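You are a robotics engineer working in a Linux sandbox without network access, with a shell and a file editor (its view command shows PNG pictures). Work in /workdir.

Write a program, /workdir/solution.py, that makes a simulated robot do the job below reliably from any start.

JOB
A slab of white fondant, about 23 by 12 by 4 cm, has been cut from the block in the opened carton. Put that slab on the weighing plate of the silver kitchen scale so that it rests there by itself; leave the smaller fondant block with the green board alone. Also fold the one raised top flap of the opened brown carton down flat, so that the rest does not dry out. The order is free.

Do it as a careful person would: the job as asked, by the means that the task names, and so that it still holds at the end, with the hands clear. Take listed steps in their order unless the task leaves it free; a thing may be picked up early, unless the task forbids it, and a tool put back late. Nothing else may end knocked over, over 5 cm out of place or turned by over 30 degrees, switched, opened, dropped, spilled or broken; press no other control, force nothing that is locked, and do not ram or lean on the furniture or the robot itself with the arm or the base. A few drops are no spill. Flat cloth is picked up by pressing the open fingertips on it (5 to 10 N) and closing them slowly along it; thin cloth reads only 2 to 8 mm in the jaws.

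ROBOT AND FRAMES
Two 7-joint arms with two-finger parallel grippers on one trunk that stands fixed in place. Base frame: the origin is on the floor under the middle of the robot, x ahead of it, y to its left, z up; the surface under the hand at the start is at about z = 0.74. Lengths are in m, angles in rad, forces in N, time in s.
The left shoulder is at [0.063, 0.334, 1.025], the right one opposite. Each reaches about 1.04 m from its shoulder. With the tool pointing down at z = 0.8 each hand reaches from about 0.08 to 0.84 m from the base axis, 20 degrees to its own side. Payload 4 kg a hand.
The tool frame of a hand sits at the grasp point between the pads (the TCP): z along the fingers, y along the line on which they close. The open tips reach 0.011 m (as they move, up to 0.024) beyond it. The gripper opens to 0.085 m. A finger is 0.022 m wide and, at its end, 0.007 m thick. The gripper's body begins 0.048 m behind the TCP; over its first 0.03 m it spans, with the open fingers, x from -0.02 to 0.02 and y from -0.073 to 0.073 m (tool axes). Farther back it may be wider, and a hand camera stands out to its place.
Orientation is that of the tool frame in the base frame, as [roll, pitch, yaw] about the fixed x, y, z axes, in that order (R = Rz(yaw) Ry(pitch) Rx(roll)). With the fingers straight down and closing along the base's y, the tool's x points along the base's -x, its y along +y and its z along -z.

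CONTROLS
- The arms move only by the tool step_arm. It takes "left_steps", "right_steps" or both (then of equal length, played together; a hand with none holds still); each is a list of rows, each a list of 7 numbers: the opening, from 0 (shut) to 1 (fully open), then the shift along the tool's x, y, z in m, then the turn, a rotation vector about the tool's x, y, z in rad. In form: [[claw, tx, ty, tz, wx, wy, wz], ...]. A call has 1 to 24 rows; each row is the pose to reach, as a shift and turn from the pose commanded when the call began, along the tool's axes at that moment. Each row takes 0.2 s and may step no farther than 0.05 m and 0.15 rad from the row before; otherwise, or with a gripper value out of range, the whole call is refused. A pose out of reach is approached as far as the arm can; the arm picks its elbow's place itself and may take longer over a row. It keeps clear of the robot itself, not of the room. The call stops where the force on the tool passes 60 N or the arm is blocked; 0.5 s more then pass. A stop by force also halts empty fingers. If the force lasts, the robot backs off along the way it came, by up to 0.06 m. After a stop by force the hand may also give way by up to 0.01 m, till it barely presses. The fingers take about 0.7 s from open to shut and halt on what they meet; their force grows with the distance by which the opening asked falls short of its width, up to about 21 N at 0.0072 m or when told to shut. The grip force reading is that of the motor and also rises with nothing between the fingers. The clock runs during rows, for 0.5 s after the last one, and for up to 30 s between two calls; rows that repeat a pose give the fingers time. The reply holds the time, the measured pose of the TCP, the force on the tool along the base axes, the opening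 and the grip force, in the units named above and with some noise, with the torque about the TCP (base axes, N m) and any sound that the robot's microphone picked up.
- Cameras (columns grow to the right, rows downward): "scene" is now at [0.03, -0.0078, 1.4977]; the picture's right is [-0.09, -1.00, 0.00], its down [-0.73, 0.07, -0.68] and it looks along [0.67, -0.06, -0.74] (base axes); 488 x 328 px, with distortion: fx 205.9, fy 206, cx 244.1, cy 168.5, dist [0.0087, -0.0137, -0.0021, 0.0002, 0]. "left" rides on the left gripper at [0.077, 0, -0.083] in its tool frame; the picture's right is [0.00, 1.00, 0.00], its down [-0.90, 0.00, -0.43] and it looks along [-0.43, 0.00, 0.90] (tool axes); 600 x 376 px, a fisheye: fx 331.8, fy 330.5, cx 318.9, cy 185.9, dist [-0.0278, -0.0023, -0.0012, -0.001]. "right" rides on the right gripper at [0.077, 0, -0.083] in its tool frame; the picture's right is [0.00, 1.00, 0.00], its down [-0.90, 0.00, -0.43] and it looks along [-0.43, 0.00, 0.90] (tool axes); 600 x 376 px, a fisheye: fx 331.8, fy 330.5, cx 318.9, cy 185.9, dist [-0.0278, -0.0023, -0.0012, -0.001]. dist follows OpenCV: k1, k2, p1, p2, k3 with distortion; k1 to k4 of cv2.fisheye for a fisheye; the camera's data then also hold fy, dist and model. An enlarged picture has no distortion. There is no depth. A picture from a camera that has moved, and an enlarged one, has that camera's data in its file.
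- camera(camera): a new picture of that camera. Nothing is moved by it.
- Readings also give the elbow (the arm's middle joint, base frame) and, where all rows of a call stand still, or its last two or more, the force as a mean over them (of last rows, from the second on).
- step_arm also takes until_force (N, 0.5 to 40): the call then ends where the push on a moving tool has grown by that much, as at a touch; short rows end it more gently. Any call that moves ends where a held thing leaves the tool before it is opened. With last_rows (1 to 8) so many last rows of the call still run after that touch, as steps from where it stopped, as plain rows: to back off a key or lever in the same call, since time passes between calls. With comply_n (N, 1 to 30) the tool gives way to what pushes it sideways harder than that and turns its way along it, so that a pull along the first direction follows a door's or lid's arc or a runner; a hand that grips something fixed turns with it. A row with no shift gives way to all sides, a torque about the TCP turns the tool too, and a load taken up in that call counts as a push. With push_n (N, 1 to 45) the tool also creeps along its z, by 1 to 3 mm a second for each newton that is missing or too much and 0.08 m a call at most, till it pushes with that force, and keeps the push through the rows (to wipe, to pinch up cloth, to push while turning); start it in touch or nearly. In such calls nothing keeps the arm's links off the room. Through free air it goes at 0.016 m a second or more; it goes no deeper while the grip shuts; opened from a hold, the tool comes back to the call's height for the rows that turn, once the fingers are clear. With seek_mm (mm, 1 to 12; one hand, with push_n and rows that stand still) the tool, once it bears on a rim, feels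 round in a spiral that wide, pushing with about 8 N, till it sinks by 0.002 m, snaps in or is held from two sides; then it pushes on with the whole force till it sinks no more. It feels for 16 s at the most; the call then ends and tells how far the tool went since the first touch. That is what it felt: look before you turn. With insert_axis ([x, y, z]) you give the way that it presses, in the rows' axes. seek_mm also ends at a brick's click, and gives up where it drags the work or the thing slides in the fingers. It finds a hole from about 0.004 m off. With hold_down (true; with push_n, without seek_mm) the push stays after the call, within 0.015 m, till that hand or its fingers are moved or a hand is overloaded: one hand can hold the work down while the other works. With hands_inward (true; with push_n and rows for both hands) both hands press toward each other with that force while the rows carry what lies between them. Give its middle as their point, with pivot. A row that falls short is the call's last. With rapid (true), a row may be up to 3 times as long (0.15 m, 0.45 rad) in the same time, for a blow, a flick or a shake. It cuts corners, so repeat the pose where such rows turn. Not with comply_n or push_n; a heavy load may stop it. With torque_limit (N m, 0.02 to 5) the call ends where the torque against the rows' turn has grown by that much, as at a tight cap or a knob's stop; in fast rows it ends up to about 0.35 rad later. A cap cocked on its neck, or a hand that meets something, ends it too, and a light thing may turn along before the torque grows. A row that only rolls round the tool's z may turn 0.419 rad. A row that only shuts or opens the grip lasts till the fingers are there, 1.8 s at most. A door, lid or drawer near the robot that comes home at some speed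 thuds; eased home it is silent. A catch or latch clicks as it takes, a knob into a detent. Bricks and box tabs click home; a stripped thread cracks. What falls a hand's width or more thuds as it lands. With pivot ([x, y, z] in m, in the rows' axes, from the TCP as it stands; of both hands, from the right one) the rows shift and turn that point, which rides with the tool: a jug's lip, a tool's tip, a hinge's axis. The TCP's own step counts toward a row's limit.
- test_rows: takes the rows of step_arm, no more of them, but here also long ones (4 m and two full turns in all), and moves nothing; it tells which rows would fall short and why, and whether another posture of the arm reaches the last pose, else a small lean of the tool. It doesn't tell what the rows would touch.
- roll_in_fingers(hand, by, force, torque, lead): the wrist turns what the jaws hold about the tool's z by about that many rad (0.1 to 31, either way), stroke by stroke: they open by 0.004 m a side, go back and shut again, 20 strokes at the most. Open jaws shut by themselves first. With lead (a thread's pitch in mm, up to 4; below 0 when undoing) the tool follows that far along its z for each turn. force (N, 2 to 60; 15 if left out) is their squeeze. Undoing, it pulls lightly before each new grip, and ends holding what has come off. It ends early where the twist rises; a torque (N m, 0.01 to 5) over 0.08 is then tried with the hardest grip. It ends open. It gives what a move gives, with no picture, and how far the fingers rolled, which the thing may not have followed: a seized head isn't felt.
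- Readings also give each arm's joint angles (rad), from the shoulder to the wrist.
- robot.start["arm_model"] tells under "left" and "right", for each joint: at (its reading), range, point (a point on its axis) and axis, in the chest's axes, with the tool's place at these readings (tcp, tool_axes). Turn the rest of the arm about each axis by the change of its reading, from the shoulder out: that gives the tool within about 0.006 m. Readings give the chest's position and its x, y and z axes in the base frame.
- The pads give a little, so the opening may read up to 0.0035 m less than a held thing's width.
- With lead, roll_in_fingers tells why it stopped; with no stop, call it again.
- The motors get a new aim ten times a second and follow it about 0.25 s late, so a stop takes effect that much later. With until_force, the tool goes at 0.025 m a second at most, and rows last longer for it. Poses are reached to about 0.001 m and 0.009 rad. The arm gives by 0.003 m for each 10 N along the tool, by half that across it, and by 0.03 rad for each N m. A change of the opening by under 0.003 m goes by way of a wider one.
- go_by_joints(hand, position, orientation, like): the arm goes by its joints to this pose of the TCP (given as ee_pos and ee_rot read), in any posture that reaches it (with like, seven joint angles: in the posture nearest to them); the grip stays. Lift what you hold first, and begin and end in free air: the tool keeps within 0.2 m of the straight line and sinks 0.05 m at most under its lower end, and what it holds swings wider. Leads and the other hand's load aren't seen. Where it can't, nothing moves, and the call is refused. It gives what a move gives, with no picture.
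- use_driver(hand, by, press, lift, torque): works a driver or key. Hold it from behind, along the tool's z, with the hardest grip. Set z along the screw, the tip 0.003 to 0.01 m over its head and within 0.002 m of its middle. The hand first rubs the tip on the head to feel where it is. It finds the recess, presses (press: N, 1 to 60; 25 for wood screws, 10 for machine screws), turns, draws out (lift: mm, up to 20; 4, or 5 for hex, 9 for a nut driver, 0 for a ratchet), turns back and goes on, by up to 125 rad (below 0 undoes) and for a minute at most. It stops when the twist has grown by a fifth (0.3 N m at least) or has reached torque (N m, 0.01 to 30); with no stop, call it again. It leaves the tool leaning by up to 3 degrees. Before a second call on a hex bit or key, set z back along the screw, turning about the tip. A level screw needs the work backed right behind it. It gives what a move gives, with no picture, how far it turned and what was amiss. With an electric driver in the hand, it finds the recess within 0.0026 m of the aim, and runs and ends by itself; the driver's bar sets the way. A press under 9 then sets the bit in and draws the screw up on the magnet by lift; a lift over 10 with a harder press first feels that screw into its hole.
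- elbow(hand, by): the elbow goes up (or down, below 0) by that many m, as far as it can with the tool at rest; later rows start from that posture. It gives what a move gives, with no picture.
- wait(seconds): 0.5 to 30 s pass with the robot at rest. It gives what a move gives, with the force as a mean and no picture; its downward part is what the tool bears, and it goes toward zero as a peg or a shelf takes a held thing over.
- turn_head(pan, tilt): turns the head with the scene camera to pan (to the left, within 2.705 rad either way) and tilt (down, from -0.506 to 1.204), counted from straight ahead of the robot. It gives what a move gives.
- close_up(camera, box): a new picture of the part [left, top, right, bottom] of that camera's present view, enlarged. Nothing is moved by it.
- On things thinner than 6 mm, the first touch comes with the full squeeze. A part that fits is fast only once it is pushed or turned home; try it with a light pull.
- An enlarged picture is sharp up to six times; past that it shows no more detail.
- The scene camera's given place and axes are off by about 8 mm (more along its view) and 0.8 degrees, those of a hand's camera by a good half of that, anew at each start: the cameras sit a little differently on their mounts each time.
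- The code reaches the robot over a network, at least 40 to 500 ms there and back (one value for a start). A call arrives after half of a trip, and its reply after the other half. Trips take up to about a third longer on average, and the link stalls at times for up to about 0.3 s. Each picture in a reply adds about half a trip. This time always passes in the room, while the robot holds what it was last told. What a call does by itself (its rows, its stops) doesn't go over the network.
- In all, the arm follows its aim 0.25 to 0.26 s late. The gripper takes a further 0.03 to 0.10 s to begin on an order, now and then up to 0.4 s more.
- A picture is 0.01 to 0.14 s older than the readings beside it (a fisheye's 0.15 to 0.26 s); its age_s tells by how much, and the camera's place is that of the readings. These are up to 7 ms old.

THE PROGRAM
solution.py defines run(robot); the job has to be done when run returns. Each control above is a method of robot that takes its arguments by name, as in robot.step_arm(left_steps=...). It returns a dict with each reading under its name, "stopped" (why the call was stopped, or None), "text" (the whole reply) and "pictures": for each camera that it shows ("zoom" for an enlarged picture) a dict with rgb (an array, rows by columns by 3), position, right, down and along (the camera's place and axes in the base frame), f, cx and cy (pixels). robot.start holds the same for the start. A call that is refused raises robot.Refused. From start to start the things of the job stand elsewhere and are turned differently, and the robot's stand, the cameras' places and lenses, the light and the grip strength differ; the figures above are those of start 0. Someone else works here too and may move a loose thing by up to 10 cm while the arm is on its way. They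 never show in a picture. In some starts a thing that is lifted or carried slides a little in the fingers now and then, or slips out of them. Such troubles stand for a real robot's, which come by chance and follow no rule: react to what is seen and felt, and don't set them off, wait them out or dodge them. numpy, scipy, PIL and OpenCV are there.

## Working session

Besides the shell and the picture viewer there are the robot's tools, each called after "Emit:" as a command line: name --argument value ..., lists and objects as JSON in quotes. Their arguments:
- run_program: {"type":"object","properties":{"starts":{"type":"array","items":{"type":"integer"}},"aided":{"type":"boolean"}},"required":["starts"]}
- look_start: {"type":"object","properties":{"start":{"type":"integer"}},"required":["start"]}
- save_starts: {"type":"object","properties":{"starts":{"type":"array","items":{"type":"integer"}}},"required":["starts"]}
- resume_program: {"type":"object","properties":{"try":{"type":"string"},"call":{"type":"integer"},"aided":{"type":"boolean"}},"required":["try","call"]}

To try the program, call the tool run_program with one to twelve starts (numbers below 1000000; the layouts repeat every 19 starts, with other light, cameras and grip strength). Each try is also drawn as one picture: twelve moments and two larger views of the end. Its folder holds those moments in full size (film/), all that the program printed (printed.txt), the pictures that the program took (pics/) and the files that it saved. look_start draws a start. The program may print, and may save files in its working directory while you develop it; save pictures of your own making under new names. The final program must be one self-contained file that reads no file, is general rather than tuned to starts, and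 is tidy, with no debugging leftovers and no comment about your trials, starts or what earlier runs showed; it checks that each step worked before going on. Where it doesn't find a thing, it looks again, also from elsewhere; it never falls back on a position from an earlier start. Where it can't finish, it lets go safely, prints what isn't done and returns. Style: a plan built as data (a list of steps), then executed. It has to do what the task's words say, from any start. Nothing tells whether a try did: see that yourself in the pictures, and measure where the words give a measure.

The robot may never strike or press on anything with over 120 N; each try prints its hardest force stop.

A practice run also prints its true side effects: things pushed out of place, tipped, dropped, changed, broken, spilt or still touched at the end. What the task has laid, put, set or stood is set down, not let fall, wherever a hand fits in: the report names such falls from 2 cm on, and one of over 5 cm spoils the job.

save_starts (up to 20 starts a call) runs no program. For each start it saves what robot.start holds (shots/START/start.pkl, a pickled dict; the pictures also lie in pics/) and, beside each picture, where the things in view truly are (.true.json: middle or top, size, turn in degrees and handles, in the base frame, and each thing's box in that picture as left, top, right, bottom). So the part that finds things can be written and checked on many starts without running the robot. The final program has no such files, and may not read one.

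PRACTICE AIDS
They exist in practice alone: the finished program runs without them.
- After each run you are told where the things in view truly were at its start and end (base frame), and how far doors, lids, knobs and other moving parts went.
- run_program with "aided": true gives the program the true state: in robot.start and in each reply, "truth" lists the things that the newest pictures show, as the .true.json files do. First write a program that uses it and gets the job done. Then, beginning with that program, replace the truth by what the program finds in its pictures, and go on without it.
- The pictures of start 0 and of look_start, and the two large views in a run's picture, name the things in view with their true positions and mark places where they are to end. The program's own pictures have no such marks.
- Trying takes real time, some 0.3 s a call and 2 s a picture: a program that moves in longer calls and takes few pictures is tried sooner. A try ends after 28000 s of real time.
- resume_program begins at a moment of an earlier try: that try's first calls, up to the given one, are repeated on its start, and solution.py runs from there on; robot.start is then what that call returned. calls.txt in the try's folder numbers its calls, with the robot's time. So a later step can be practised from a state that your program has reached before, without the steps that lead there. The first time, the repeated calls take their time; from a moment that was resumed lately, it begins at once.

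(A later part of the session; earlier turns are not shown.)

```bash
cd /workdir; cut -c1-215 runs/006_start15/log.txt | sed 's/stopped in row/STOP/; s/ M\[[^]]*\]//' | grep -v "close_up\|camera {"; sed -n '/carry_slab/,/lower_slab/p' runs/006_start4/log.txt | grep -v "close_up" | sed 's/stopped in row/STOP/; s/ J\[[^]]*\]//' | cut -c1-220
```

```text
  1 go_b l t11.3 [0.4802, 0.5196, 1.1497] F[0.1, 0.1, 0.3] o0.085 g0.0 J[-0.4  0.4  0.1  1.1 -0.   1.7 -1.1] [([0.555, -0.108, 0.853], -124.0, 0)]  
  2 go_b r t23.2 [0.4799, -0.5197, 1.1502] F[-0.2, 0.5, 0.3] o0.0852 g0.1 J[-0.4  0.4  0.   1.1 -0.   1.7 -1.1] [([0.555, -0.108, 0.853], -124.0, 0)]  
Done: the hands are out of the head camera's view
  3 turn_head {'pan': 0.0, 'tilt': 0.85} [([0.555, -0.108, 0.853], -124.0, 0)]
    fit carton scene [ 0.8879 -0.0808] z0.734 yaw3.0 s=1.06 half0.27
    fit carton scene [ 0.8815 -0.0818] z0.738 yaw2.9 s=1.01 half0.05
    fit carton scene [ 0.8857 -0.082 ] z0.732 yaw2.9 s=1.03 half0.12
== look_at_carton
  8 step r t35.1 [0.591, -0.2385, 1.156] F[-1.3, -0.4, 0.1] o0.0852 g0.1 J[ 0.1 -0.  -0.1  2.  -0.3  0.2  0.3] [([0.555, -0.108, 0.853], -124.0, 0)]  
    fit carton right [ 0.883  -0.0752] z0.748 yaw2.8 s=1.05 half0.12
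== get_behind_flap
 10 step r t38.4 [0.5909, -0.2377, 1.1565] F[1.0, 0.5, 1.1] o0.0 g26.5 J[ 0.1 -0.  -0.1  2.  -0.3  0.2  0.3] [([0.555, -0.108, 0.853], -124.0, 0)]  
 11 step r t41.1 [0.6451, -0.3195, 1.0465] F[0.0, 0.7, 0.2] o0.0 g25.4 J[-0.3  0.3 -0.   1.9 -1.2  0.6  1.7] [([0.555, -0.108, 0.853], -124.0, 0)]  
 12 step r t49.4 [0.8272, -0.3092, 1.0143] F[0.2, -0.6, -1.0] o0.0 g26.0 J[-0.1  0.7  0.   1.3 -1.   0.6  1.3] [([0.555, -0.108, 0.853], -124.0, 0)]  
== sweep_flap_over
 13 step r t58.6 [0.815, -0.1333, 1.043] F[0.1, -0.5, 0.8] o0.0 g26.1 J[ 0.2  0.7  0.2  1.3 -0.8  0.5  0.9] [([0.555, -0.108, 0.853], -124.0, 0)]  
 14 step r t60.5 [0.8144, -0.1202, 1.0244] F[-0.1, -1.6, 0.6] o0.0 g25.8 J[ 0.3  0.7  0.2  1.3 -0.8  0.5  1. ] [([0.555, -0.108, 0.853], -124.0, 0)]  
== press_flap_home
 15 step r t64.1 [0.8158, -0.1195, 1.0147] F[0.0, -0.7, 0.9] o0.0 g24.1 J[ 0.2  0.7  0.1  1.3 -0.9  0.4  1. ] [([0.555, -0.108, 0.853], -124.0, 0)] STOP 13 (right hand): the force on
 16 step r t68.2 [0.5904, -0.2272, 1.1547] F[0.6, 0.2, 0.5] o0.0 g26.8 J[ 0.6 -0.   0.4  2.   0.   0.2 -0. ] [([0.555, -0.108, 0.853], -124.0, 0)]  
 17 step r t70.2 [0.5907, -0.2271, 1.1546] F[0.2, -0.8, -0.1] o0.0851 g0.1 J[ 0.6 -0.   0.4  2.   0.   0.2 -0. ] [([0.555, -0.108, 0.853], -124.0, 0)]  
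== clear_hands
 18 go_b r t75.7 [0.4799, -0.5197, 1.1501] F[-0.1, -0.1, -0.3] o0.0851 g0.0 J[-0.4  0.4  0.   1.1 -0.   1.7 -1.1] [([0.555, -0.108, 0.853], -124.0, 0)]  
    fit carton scene [ 0.8787 -0.0822] z0.740 yaw2.4 s=0.90 half0.12
Done: the carton's flap lies flat
    fit scale scene [0.4008 0.1972] z0.737 yaw-0.1 s=0.94 half0.3
    fit scale scene [0.4003 0.1981] z0.734 yaw-0.3 s=0.82 half0.05
    fit slab scene [ 0.5536 -0.1135] z0.734 yaw55.3 s=0.97 half0.3
    fit slab scene [ 0.5441 -0.1113] z0.740 yaw56.1 s=0.88 half0.05
== look_at_scale
 24 step r t90.3 [0.4276, 0.0506, 1.074] F[-0.7, 0.5, -0.5] o0.0851 g0.0 J[ 0.4  0.5 -0.7  1.2  0.3  1.4 -0.1] [([0.555, -0.108, 0.853], -124.0, 0)]  
 25 step r t92.4 [0.4181, 0.1938, 1.0302] F[0.2, -0.7, -0.5] o0.0851 g0.1 J[ 0.6  0.8 -0.7  0.9  0.4  1.5  0.4] [([0.555, -0.108, 0.853], -124.0, 0)]  
    fit scale right [0.4006 0.2018] z0.745 yaw0.2 s=0.84 half0.12
== look_at_slab
 27 step r t96.8 [0.5307, -0.1124, 1.0109] F[-0.5, -0.7, 0.2] o0.0851 g0.0 J[-0.1  0.5 -0.7  1.4  0.3  1.1  0.3] [([0.555, -0.108, 0.853], -124.0, 0)]  
    fit slab right [ 0.5524 -0.1119] z0.736 yaw53.0 s=0.94 half0.12
== grasp_slab right lean 10 [53. 90.] on_scale True
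 29 step r t102.0 [0.554, -0.1171, 0.9482] F[0.1, -1.3, 0.2] o0.0851 g0.1 J[-0.   0.6 -0.7  1.5  0.3  1.   0.3] [([0.555, -0.108, 0.853], -124.0, 0)]  
 30 step r t104.1 [0.5541, -0.1164, 0.9493] F[-1.0, 1.9, 2.9] o0.044 g32.4 J[-0.   0.6 -0.7  1.5  0.3  1.   0.3] [([0.558, -0.11, 0.853], -125.0, 0)]  
== lift_slab
 31 step r t107.0 [0.5514, -0.1126, 0.9796] F[-0.3, -0.4, -15.8] o0.0435 g31.4 J[-0.   0.6 -0.7  1.4  0.3  1.1  0.3] [([0.554, -0.107, 0.883], -127.0, 1)]  
 32 wait r t108.5 [0.5514, -0.1126, 0.9796] F[0.4, 0.3, -16.2] o0.0435 g31.3 J[-0.   0.6 -0.7  1.4  0.3  1.1  0.3] [([0.555, -0.108, 0.883], -127.0, 1)]  
== carry_slab
    fit scale scene [0.404  0.1984] z0.728 yaw-0.3 s=0.87 half0.12
 34 step r t115.3 [0.5089, -0.0081, 0.9843] F[0.4, -0.1, -16.6] o0.0435 g31.2 J[ 0.2  0.6 -0.7  1.4  0.4  1.1  0.3] [([0.511, -0.002, 0.887], -115.0, 1)]  
 35 wait r t116.7 [0.5086, -0.0088, 0.9833] F[-0.3, 0.5, -16.5] o0.0435 g31.3 J[ 0.2  0.6 -0.7  1.4  0.4  1.1  0.3] [([0.511, -0.003, 0.887], -115.0, 1)]  
    fit scale scene [0.404  0.1984] z0.728 yaw-0.5 s=0.89 half0.12
 37 step r t124.3 [0.4627, 0.0997, 0.9819] F[0.1, -1.1, -15.7] o0.0435 g31.0 J[ 0.4  0.7 -0.7  1.2  0.4  1.2  0.3] [([0.463, 0.106, 0.885], -102.0, 1)]  
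 38 wait r t125.8 [0.4626, 0.0991, 0.9817] F[0.9, -0.4, -15.2] o0.0435 g31.0 J[ 0.4  0.7 -0.7  1.2  0.4  1.2  0.3] [([0.463, 0.105, 0.885], -102.0, 1)]  
    fit scale scene [0.4033 0.1976] z0.729 yaw-0.8 s=0.83 half0.12
 40 step r t133.0 [0.4183, 0.1992, 0.9813] F[0.4, -0.8, -15.6] o0.0435 g31.0 J[ 0.6  0.8 -0.8  1.   0.5  1.3  0.3] [([0.418, 0.206, 0.885], -90.0, 0)]  
 41 wait r t134.5 [0.4179, 0.1994, 0.981] F[0.8, -0.4, -16.3] o0.0435 g31.2 J[ 0.6  0.8 -0.8  1.   0.5  1.3  0.3] [([0.418, 0.207, 0.884], -90.0, 0)]  
    fit scale scene [0.4034 0.1977] z0.730 yaw-0.5 s=0.73 half0.12
== lower_slab
 43 step r t138.4 [0.4192, 0.2022, 0.9684] F[0.3, -0.2, -13.6] o0.0435 g31.0 J[ 0.6  0.9 -0.8  1.   0.5  1.3  0.3] [([0.419, 0.209, 0.871], -90.0, 1)] STOP 8 (right hand): the force o
 44 wait r t139.9 [0.4192, 0.2022, 0.9684] F[-0.3, -0.2, -12.5] o0.0435 g31.2 J[ 0.6  0.9 -0.8  1.   0.5  1.3  0.3] [([0.419, 0.209, 0.871], -90.0, 1)]  
 45 step r t141.2 [0.4186, 0.2015, 0.9679] F[-0.7, -1.6, -7.0] o0.0435 g31.3 J[ 0.6  0.9 -0.8  1.   0.5  1.3  0.3] [([0.418, 0.209, 0.871], -90.0, 0)]  
 46 wait r t142.7 [0.4186, 0.2012, 0.9677] F[-0.5, -3.6, -4.7] o0.0435 g31.1 J[ 0.6  0.9 -0.8  1.   0.5  1.3  0.3] [([0.418, 0.209, 0.871], -90.0, 0)]  
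 47 step r t143.8 [0.4187, 0.201, 0.9676] F[0.4, -2.9, -3.2] o0.0435 g31.6 J[ 0.6  0.9 -0.8  1.   0.5  1.3  0.3] [([0.418, 0.209, 0.871], -90.0, 0)]  
 48 wait r t145.3 [0.4186, 0.201, 0.9676] F[-1.1, -2.7, -2.9] o0.0435 g31.4 J[ 0.6  0.9 -0.8  1.   0.5  1.3  0.3] [([0.418, 0.209, 0.871], -90.0, 0)]  
== let_go
 49 step r t148.9 [0.4188, 0.2003, 0.9645] F[0.4, 0.4, 0.1] o0.0854 g0.1 J[ 0.6  0.9 -0.8  1.   0.5  1.3  0.3] [([0.418, 0.209, 0.871], -90.0, 0)]  
 50 step r t151.1 [0.4167, 0.1912, 1.0275] F[0.1, -0.4, -0.2] o0.0854 g0.2 J[ 0.6  0.8 -0.8  0.9  0.5  1.4  0.4] [([0.418, 0.209, 0.871], -90.0, 0)]  
== clear_hands
 51 step r t153.4 [0.3317, 0.0565, 1.1403] F[0.8, -0.1, 0.9] o0.0854 g0.0 J[ 0.3  0.4 -0.9  1.2  0.2  1.5  0.4] [([0.418, 0.209, 0.871], -90.0, 0)]  
 52 go_b r t159.0 [0.4795, -0.5207, 1.1498] F[0.4, -0.2, -0.4] o0.0854 g0.1 J[-0.4  0.4  0.   1.1 -0.   1.7 -1.1] [([0.418, 0.209, 0.871], -90.0, 0)]  
    fit scale scene [0.4015 0.1972] z0.735 yaw0.0 s=0.71 half0.3
    fit scale scene [0.3993 0.1971] z0.737 yaw-0.3 s=0.74 half0.05
    fit slab scene [0.427  0.2105] z0.738 yaw88.6 s=0.99 half0.3
    fit slab scene [0.4128 0.2046] z0.755 yaw89.4 s=0.98 half0.05
Done: the slab stands on the scale's plate
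    fit carton scene [ 0.8808 -0.0826] z0.739 yaw2.4 s=1.03 half0.12
Done: the carton's flap still lies flat
Done: the hands are clear
== carry_slab
    fit scale scene [0.6564 0.1812] z0.730 yaw-0.8 s=0.80 half0.12
 34 step r t99.8 [0.4952, -0.0808, 0.9789] F[0.0, 0.0, -16.4] M[0.01, -0.08, -0.03] o0.0436 g36.1 [([0.489, -0.081, 0.892], 0.0, 0)]  
 35 wait r t100.9 [0.4951, -0.0808, 0.9788] F[-0.3, -0.2, -16.4] M[-0.02, -0.11, -0.01] o0.0436 g35.5 [([0.489, -0.081, 0.892], 0.0, 0)]  
    fit scale scene [0.6564 0.1812] z0.730 yaw-1.1 s=0.80 half0.12
== lower_slab
== carry_slab
    fit scale scene [0.6569 0.1811] z0.729 yaw-1.1 s=0.75 half0.12
 60 step l t150.2 [0.5568, 0.0137, 0.98] F[-0.1, 0.2, -17.0] M[0.01, -0.08, -0.01] o0.0435 g36.1 [([0.552, 0.011, 0.893], 29.0, 1)]  
 61 wait l t151.2 [0.5567, 0.0138, 0.98] F[-0.7, 0.1, -15.1] M[0.02, -0.07, 0.01] o0.0435 g35.7 [([0.552, 0.011, 0.893], 29.0, 1)]  
    fit scale scene [0.6575 0.1811] z0.728 yaw-0.9 s=0.76 half0.12
 63 step l t157.2 [0.6175, 0.1101, 0.9772] F[-1.4, 0.0, -15.9] M[0.11, -0.06, 0.0] o0.0435 g35.6 [([0.614, 0.105, 0.891], 59.0, 0)]  
 64 wait l t158.2 [0.6175, 0.11, 0.9773] F[0.3, -0.5, -16.1] M[0.06, -0.04, -0.02] o0.0435 g35.4 [([0.614, 0.105, 0.891], 59.0, 0)]  
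    fit scale scene [0.6548 0.1804] z0.731 yaw-1.7 s=0.60 half0.12
 66 step l t163.9 [0.6809, 0.2064, 0.9784] F[0.0, -0.3, -15.6] M[0.06, 0.0, 0.02] o0.0435 g35.8 [([0.681, 0.201, 0.892], 89.0, 1)]  
 67 wait l t165.0 [0.681, 0.2063, 0.9776] F[1.1, 0.2, -15.3] M[0.1, 0.04, -0.01] o0.0435 g35.9 [([0.681, 0.201, 0.891], 89.0, 1)]  
    fit scale scene [0.6547 0.1804] z0.733 yaw-0.9 s=0.67 half0.12
== lower_slab
```

View /workdir/runs/006_start4/film.png

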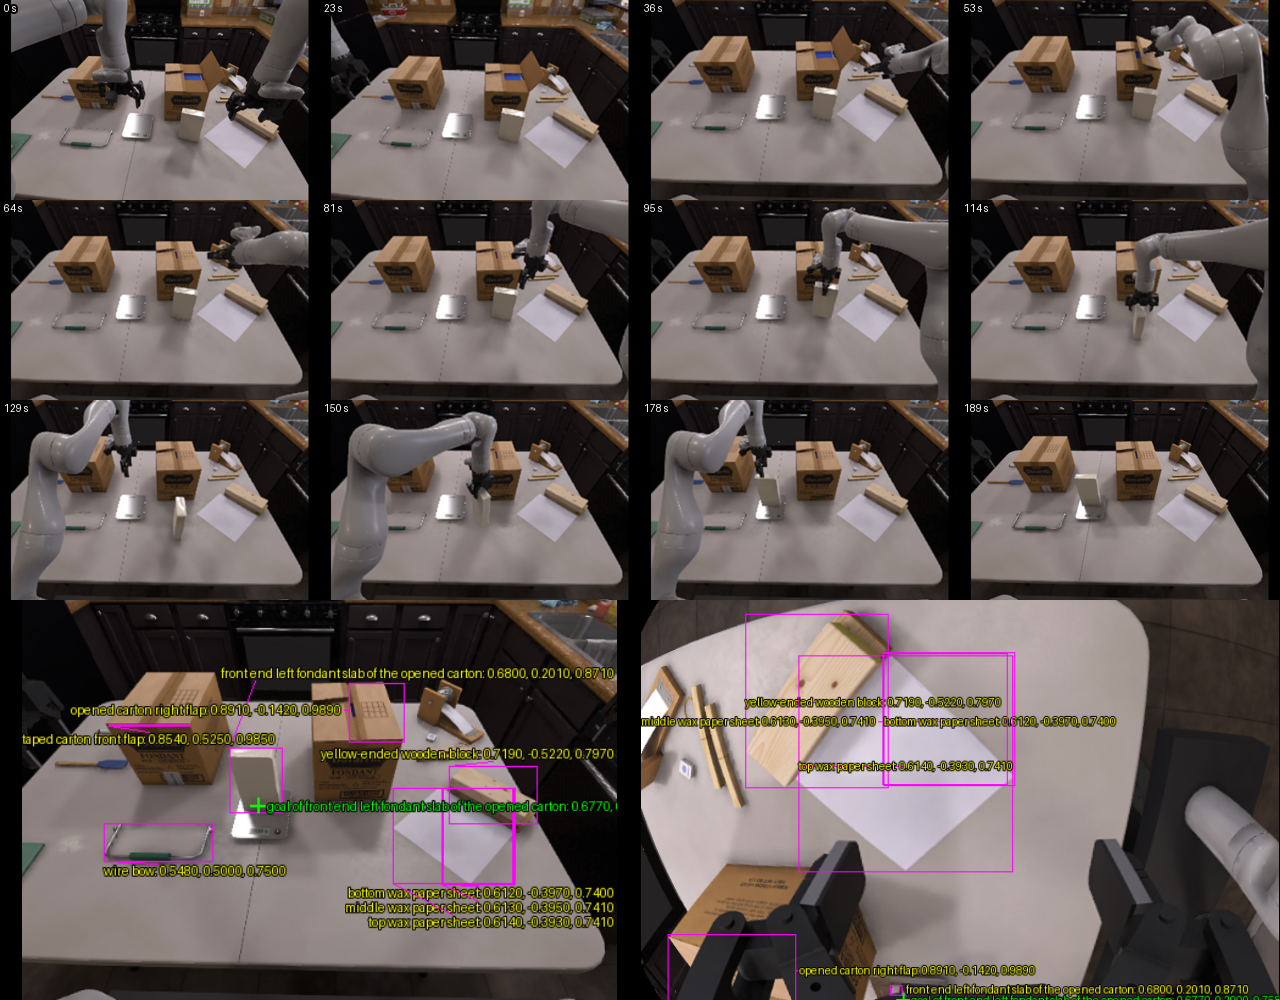

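```bash
cd /workdir && cat build.sh && cat part_head.py part_vision.py
```

```text
cat part_head.py part_vision.py part_body.py > final.py
if [ "$1" = final ]; then cp final.py solution.py; else cat final.py part_dev.py > solution.py; fi
python3 -c "import solution"
"""Fold the carton's raised flap flat and stand the fondant slab on the kitchen scale.

Things are found by fitting their known shapes to the edges and colours of the pictures: roughly with the
head camera, then exactly with the camera of the hand that works on them. The job is the list PLAN at the end.
"""
from collections import namedtuple
from itertools import combinations, product

import cv2
import numpy as np
from scipy.spatial.transform import Rotation

UP = np.array([0.0, 0.0, 1.0])

# The things (m, N). Parts are given about the middle of their thing's foot.
TABLE_Z = 0.74
SLAB = np.array([0.114, 0.042, 0.226])
SLAB_WEIGHT = 15.9
SCALE = np.array([0.200, 0.170, 0.018])
PLATE = np.array([0.018, 0.0, SCALE[2]])
CARTON = np.array([0.322, 0.247, 0.247])
HINGE = np.array([0.0, -0.1215, CARTON[2]])
FLAP_WIDTH = 0.118
LINER = np.array([(x, y, CARTON[2]) for x in (-0.015, 0.015) for y in (-0.02, -0.05, -0.08)])

# The robot (m, N m).
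SIDE = {"left": 1, "right": -1}
SHOULDER = {hand: np.array([0.063, 0.334 * side, 1.025]) for hand, side in SIDE.items()}
UPPER_ARM, FOREARM, WRIST_TO_TCP = 0.421, 0.314, 0.31
SHOULDER_MOMENT = 35.0
TIPS_BELOW_TCP = 0.024

HOVER = 0.07
CARRY_CLEARANCE = 0.02

Place = namedtuple("Place", "xy z yaw score")
Pose = namedtuple("Pose", "p heading lean")
Leg = namedtuple("Leg", "hand grasp release on_scale")
Thing = namedtuple("Thing", "shape size yaws least_score step area")
Step = namedtuple("Step", "goal act done tries")


class Trouble(Exception):
    """A step did not work out; the plan may try it again."""


# ---------------------------------------------------------------- seeing

def ramp(value, low, high):
    return np.clip((value - low) / (high - low), 0.0, 1.0)


def project(pic, points):
    """Pixel columns and rows of base-frame points."""
    d = np.asarray(points, np.float32) - np.asarray(pic["position"], np.float32)
    x, y, z = (d @ np.asarray(pic[axis], np.float32) for axis in ("right", "down", "along"))
    k = [float(c) for c in pic.get("dist", np.zeros(5))]
    if pic.get("model") == "fisheye":
        r = np.hypot(x, y) + 1e-9
        t = np.minimum(np.arctan2(r, z), 1.4)
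        t2 = t * t
        s = t * (1 + t2 * (k[0] + t2 * (k[1] + t2 * (k[2] + t2 * k[3])))) / r
        x, y = x * s, y * s
    else:
        x, y = x / np.maximum(z, 1e-3), y / np.maximum(z, 1e-3)
        r2 = np.minimum(x * x + y * y, 2.5)
        s = 1 + r2 * (k[0] + r2 * (k[1] + r2 * k[4]))
        x, y = (x * s + 2 * k[2] * x * y + k[3] * (r2 + 2 * x * x),
                y * s + 2 * k[3] * x * y + k[2] * (r2 + 2 * y * y))
    return float(pic["f"]) * x + float(pic["cx"]), float(pic.get("fy", pic["f"])) * y + float(pic["cy"])


class Shape:
    """A thing as sample points on its edges and coloured faces, about the middle of its foot."""

    def __init__(self):
        self.edges = np.zeros((0, 4, 3), np.float32)
        self.patches = []

    def line(self, a, b, count, faces=(UP, UP)):
        a, b = np.array(a, float), np.array(b, float)
        along = (b - a) / np.linalg.norm(b - a)
        rows = [[a + (b - a) * (i + 0.5) / count, along, *faces] for i in range(count)]
        self.edges = np.concatenate([self.edges, np.array(rows, np.float32)])

    def outline(self, corners, spacing):
        for a, b in zip(corners, np.roll(corners, 1, axis=0)):
            self.line(a, b, max(1, round(np.linalg.norm(np.subtract(a, b)) / spacing)))

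    def box(self, size, counts):
        middle, axes = UP * size[2] / 2, np.eye(3)
        for i, j in combinations(range(3), 2):
            k = 3 - i - j
            for a, b in product((-1, 1), repeat=2):
                faces = (a * axes[i], b * axes[j])
                mid = middle + (faces[0] + faces[1]) * size / 2
                self.line(mid - axes[k] * size / 2, mid + axes[k] * size / 2, counts[k], faces)

    def patch(self, cue, weight, points, normals=UP):
        points = np.array(points, np.float32).reshape(-1, 3)
        self.patches.append((cue, weight, points, np.broadcast_to(normals, points.shape).astype(np.float32)))

    def walls(self, cue, weight, size):
        points, normals = [], []
        for n in np.array([[1, 0, 0], [-1, 0, 0], [0, 1, 0], [0, -1, 0]]):
            for side, height in product((-0.3, 0.3), (0.2, 0.5, 0.8)):
                points.append((n / 2 + side * np.cross(UP, n) + height * UP) * size)
                normals.append(n)
        self.patch(cue, weight, points, np.array(normals))


def grid(xs, ys, z):
    return [(x, y, z) for x in xs for y in ys]


def rectangle(x0, x1, y0, y1, z):
    return np.array([(x0, y0, z), (x1, y0, z), (x1, y1, z), (x0, y1, z)])


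def slab_shape(size=SLAB):
    shape = Shape()
    shape.box(size, (7, 4, 7))
    shape.walls("fondant", 0.3, size)
    shape.patch("white", 0.3, grid(np.linspace(-0.4, 0.4, 5) * size[0], (-0.3 * size[1], 0.3 * size[1]), size[2]))
    return shape


def scale_shape():
    """The display and the tare button are on the scale's -x side."""
    shape = Shape()
    (x, y), z, r = SCALE[:2] / 2, SCALE[2], 0.017
    shape.outline(np.array([(x - r, y, z), (x, y - r, z), (x, r - y, z), (x - r, -y, z),
                            (r - x, -y, z), (-x, r - y, z), (-x, y - r, z), (r - x, y, z)]), 0.02)
    shape.outline(rectangle(-0.0865, -0.063, -0.03, 0.03, z), 0.015)
    ring = np.array([(np.cos(a), np.sin(a), 0) for a in np.arange(8) * np.pi / 4])
    shape.outline([-0.076, -0.054, z] + 0.0095 * ring, 0.01)
    shape.patch("dark", 0.15, [-0.076, -0.054, z] + 0.006 * ring[::2])
    shape.patch("green", 0.15, grid((-0.08, -0.07), (-0.024, 0.024), z))
    shape.patch("coloured", -0.4, grid((-0.04, 0.02, 0.07), (-0.05, 0.0, 0.05), z))
    return shape


def flap_shape(angle):
    """The three free edges of the flap, opened by this angle."""
    half = np.array([CARTON[0] / 2 - 0.002, 0.0, 0.0])
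    tip = HINGE + FLAP_WIDTH * np.array([0.0, np.cos(angle), np.sin(angle)])
    shape = Shape()
    for a, b, count in ((HINGE - half, tip - half, 6), (tip - half, tip + half, 10), (tip + half, HINGE + half, 6)):
        shape.line(a, b, count, (UP, -UP))
    return shape


def carton_shape():
    shape = Shape()
    shape.box(CARTON, (8, 8, 6))
    shape.walls("card", 0.2, CARTON)
    shape.patch("card", 0.2, grid((-0.14, -0.09, 0.09, 0.14), (-0.09, -0.03, 0.03, 0.09), CARTON[2]))
    shape.patch("blue", 0.2, LINER)
    return shape


class View:
    """A picture as maps of edge direction and of colour cues, relative to the table's colour."""

    def __init__(self, pic):
        self.pic = pic
        rgb = cv2.GaussianBlur(np.asarray(pic["rgb"], np.float32), (0, 0), 0.9)
        log = np.log(rgb + 12)
        light, yellow, red = log.mean(axis=2), log[..., 1] - log[..., 2], log[..., 0] - log[..., 1]
        table = (light > np.median(light)) & (np.abs(yellow - 0.1) < 0.25) & (np.abs(red - 0.08) < 0.17)
        if table.sum() < 100:
            table[:] = True
        light, yellow, red = (m - np.median(m[table]) for m in (light, yellow, red))
        tensor = np.zeros((3, *light.shape), np.float32)
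        for channel in (light, 3 * yellow, 3 * red):
            gx, gy = (cv2.Scharr(channel, cv2.CV_32F, *d) / 32 for d in ((1, 0), (0, 1)))
            tensor += (gx * gx - gy * gy, 2 * gx * gy, gx * gx + gy * gy)
        peak = cv2.dilate(tensor[2], np.ones((3, 3), np.uint8))
        lit = ramp(light, -1.3, -0.9)
        fondant = ramp(yellow - red, 0.02, 0.055) * ramp(red, 0.09, 0.05) * ramp(yellow, 0.28, 0.2) * lit
        self.maps = {
            "edge": np.dstack(tensor[:2] / (peak + 0.018**2)),
            "fondant": fondant,
            "white": np.maximum(fondant, ramp(light, 0.15, 0.3) * ramp(red, 0.06, 0.03)),
            "card": ramp(red, 0.1, 0.16) * ramp(yellow, 0.12, 0.22),
            "blue": ramp(yellow, -0.25, -0.45),
            "green": ramp(red, -0.04, -0.1) * lit,
            "dark": ramp(light - cv2.GaussianBlur(light, (0, 0), 9), -0.15, -0.45),
            "coloured": ramp(np.hypot(yellow, red), 0.2, 0.3),
        }
        self.blurred = {}

    def sample(self, name, blur, u, v):
        if (name, blur) not in self.blurred:
            image = self.maps[name].astype(np.float32)
            self.blurred[name, blur] = cv2.GaussianBlur(image, (0, 0), blur) if blur else image
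        return cv2.remap(self.blurred[name, blur], u, v, cv2.INTER_LINEAR)

    def scores(self, shape, poses, blur=0.0):
        """How well the shape matches at each pose (x, y, z, yaw)."""
        if len(poses) > 4000:
            return np.concatenate([self.scores(shape, poses[i:i + 4000], blur) for i in range(0, len(poses), 4000)])
        poses = np.asarray(poses, np.float32)
        turn = np.zeros((len(poses), 3, 3), np.float32)
        turn[:, 0, 0] = turn[:, 1, 1] = np.cos(poses[:, 3])
        turn[:, 0, 1] = np.sin(poses[:, 3])
        turn[:, 1, 0] = -turn[:, 0, 1]
        turn[:, 2, 2] = 1
        eye = np.einsum("kij,kj->ki", turn, np.asarray(self.pic["position"], np.float32) - poses[:, :3])

        def pixels(points):
            return project(self.pic, points @ turn + poses[:, None, :3])

        def facing(points, normals):
            return eye @ normals.T > (points * normals).sum(axis=1)

        def mean(values, seen):
            return (values * seen).sum(axis=1) / (seen.sum(axis=1) + 1e-6)

        points, along, face_a, face_b = shape.edges.transpose(1, 0, 2)
        u, v = pixels(points)
        du, dv = np.subtract(pixels(points + 0.002 * along), (u, v))
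        edge = self.sample("edge", blur, u, v)
        match = (edge[..., 0] * (dv * dv - du * du) - edge[..., 1] * 2 * du * dv) / (du * du + dv * dv + 1e-6)
        total = mean(match, facing(points, face_a) | facing(points, face_b)) * (1 + 0.5 * blur)
        for cue, weight, points, normals in shape.patches:
            total += weight * mean(self.sample(cue, blur, *pixels(points)), facing(points, normals))
        return total

    def find(self, shape, middle, half, yaws, z=TABLE_Z, step=0.008):
        """Best place of the shape within half (x, y) of middle: a coarse grid, then hill climbing."""
        xs, ys = (m + np.arange(-h, h + step / 2, step) for m, h in zip(middle, half))
        poses = np.stack(np.meshgrid(xs, ys, [z], yaws, indexing="ij"), axis=-1).reshape(-1, 4)
        reach = np.linalg.norm(np.append(middle, z + shape.edges[:, 0, 2].max()) - self.pic["position"])
        blur = round(float(np.clip(0.5 * step * self.pic["f"] / reach, 1, 8)), 1)
        coarse = self.scores(shape, poses, blur)
        found = []
        for _ in range(12):
            best = poses[coarse.argmax()]
            coarse[(np.abs(poses - best) < (2.5 * step, 2.5 * step, 1, 0.3)).all(axis=1)] = -9
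            found.append(self.climb(shape, best, step, blur))
        return max(found, key=lambda place: place.score)

    def climb(self, shape, pose, step, blur):
        """The height is left a little free, as the camera's place is not exact."""
        moves = np.array(list(product((0, -1, 1), repeat=4))) * (1, 1, 1, 12)
        z = pose[2]
        for fraction in (0.5, 0.25, 0.125, 0.06):
            for _ in range(8):
                near = pose + moves * step * fraction
                scores = self.scores(shape, near, round(blur * fraction, 1) if fraction > 0.2 else 0.0)
                scores -= 0.03 * ((near[:, 2] - z) / 0.01) ** 2
                pose = near[scores.argmax()]
                if scores.argmax() == 0:
                    break
        return Place(pose[:2], pose[2], pose[3], float(scores.max()))
```

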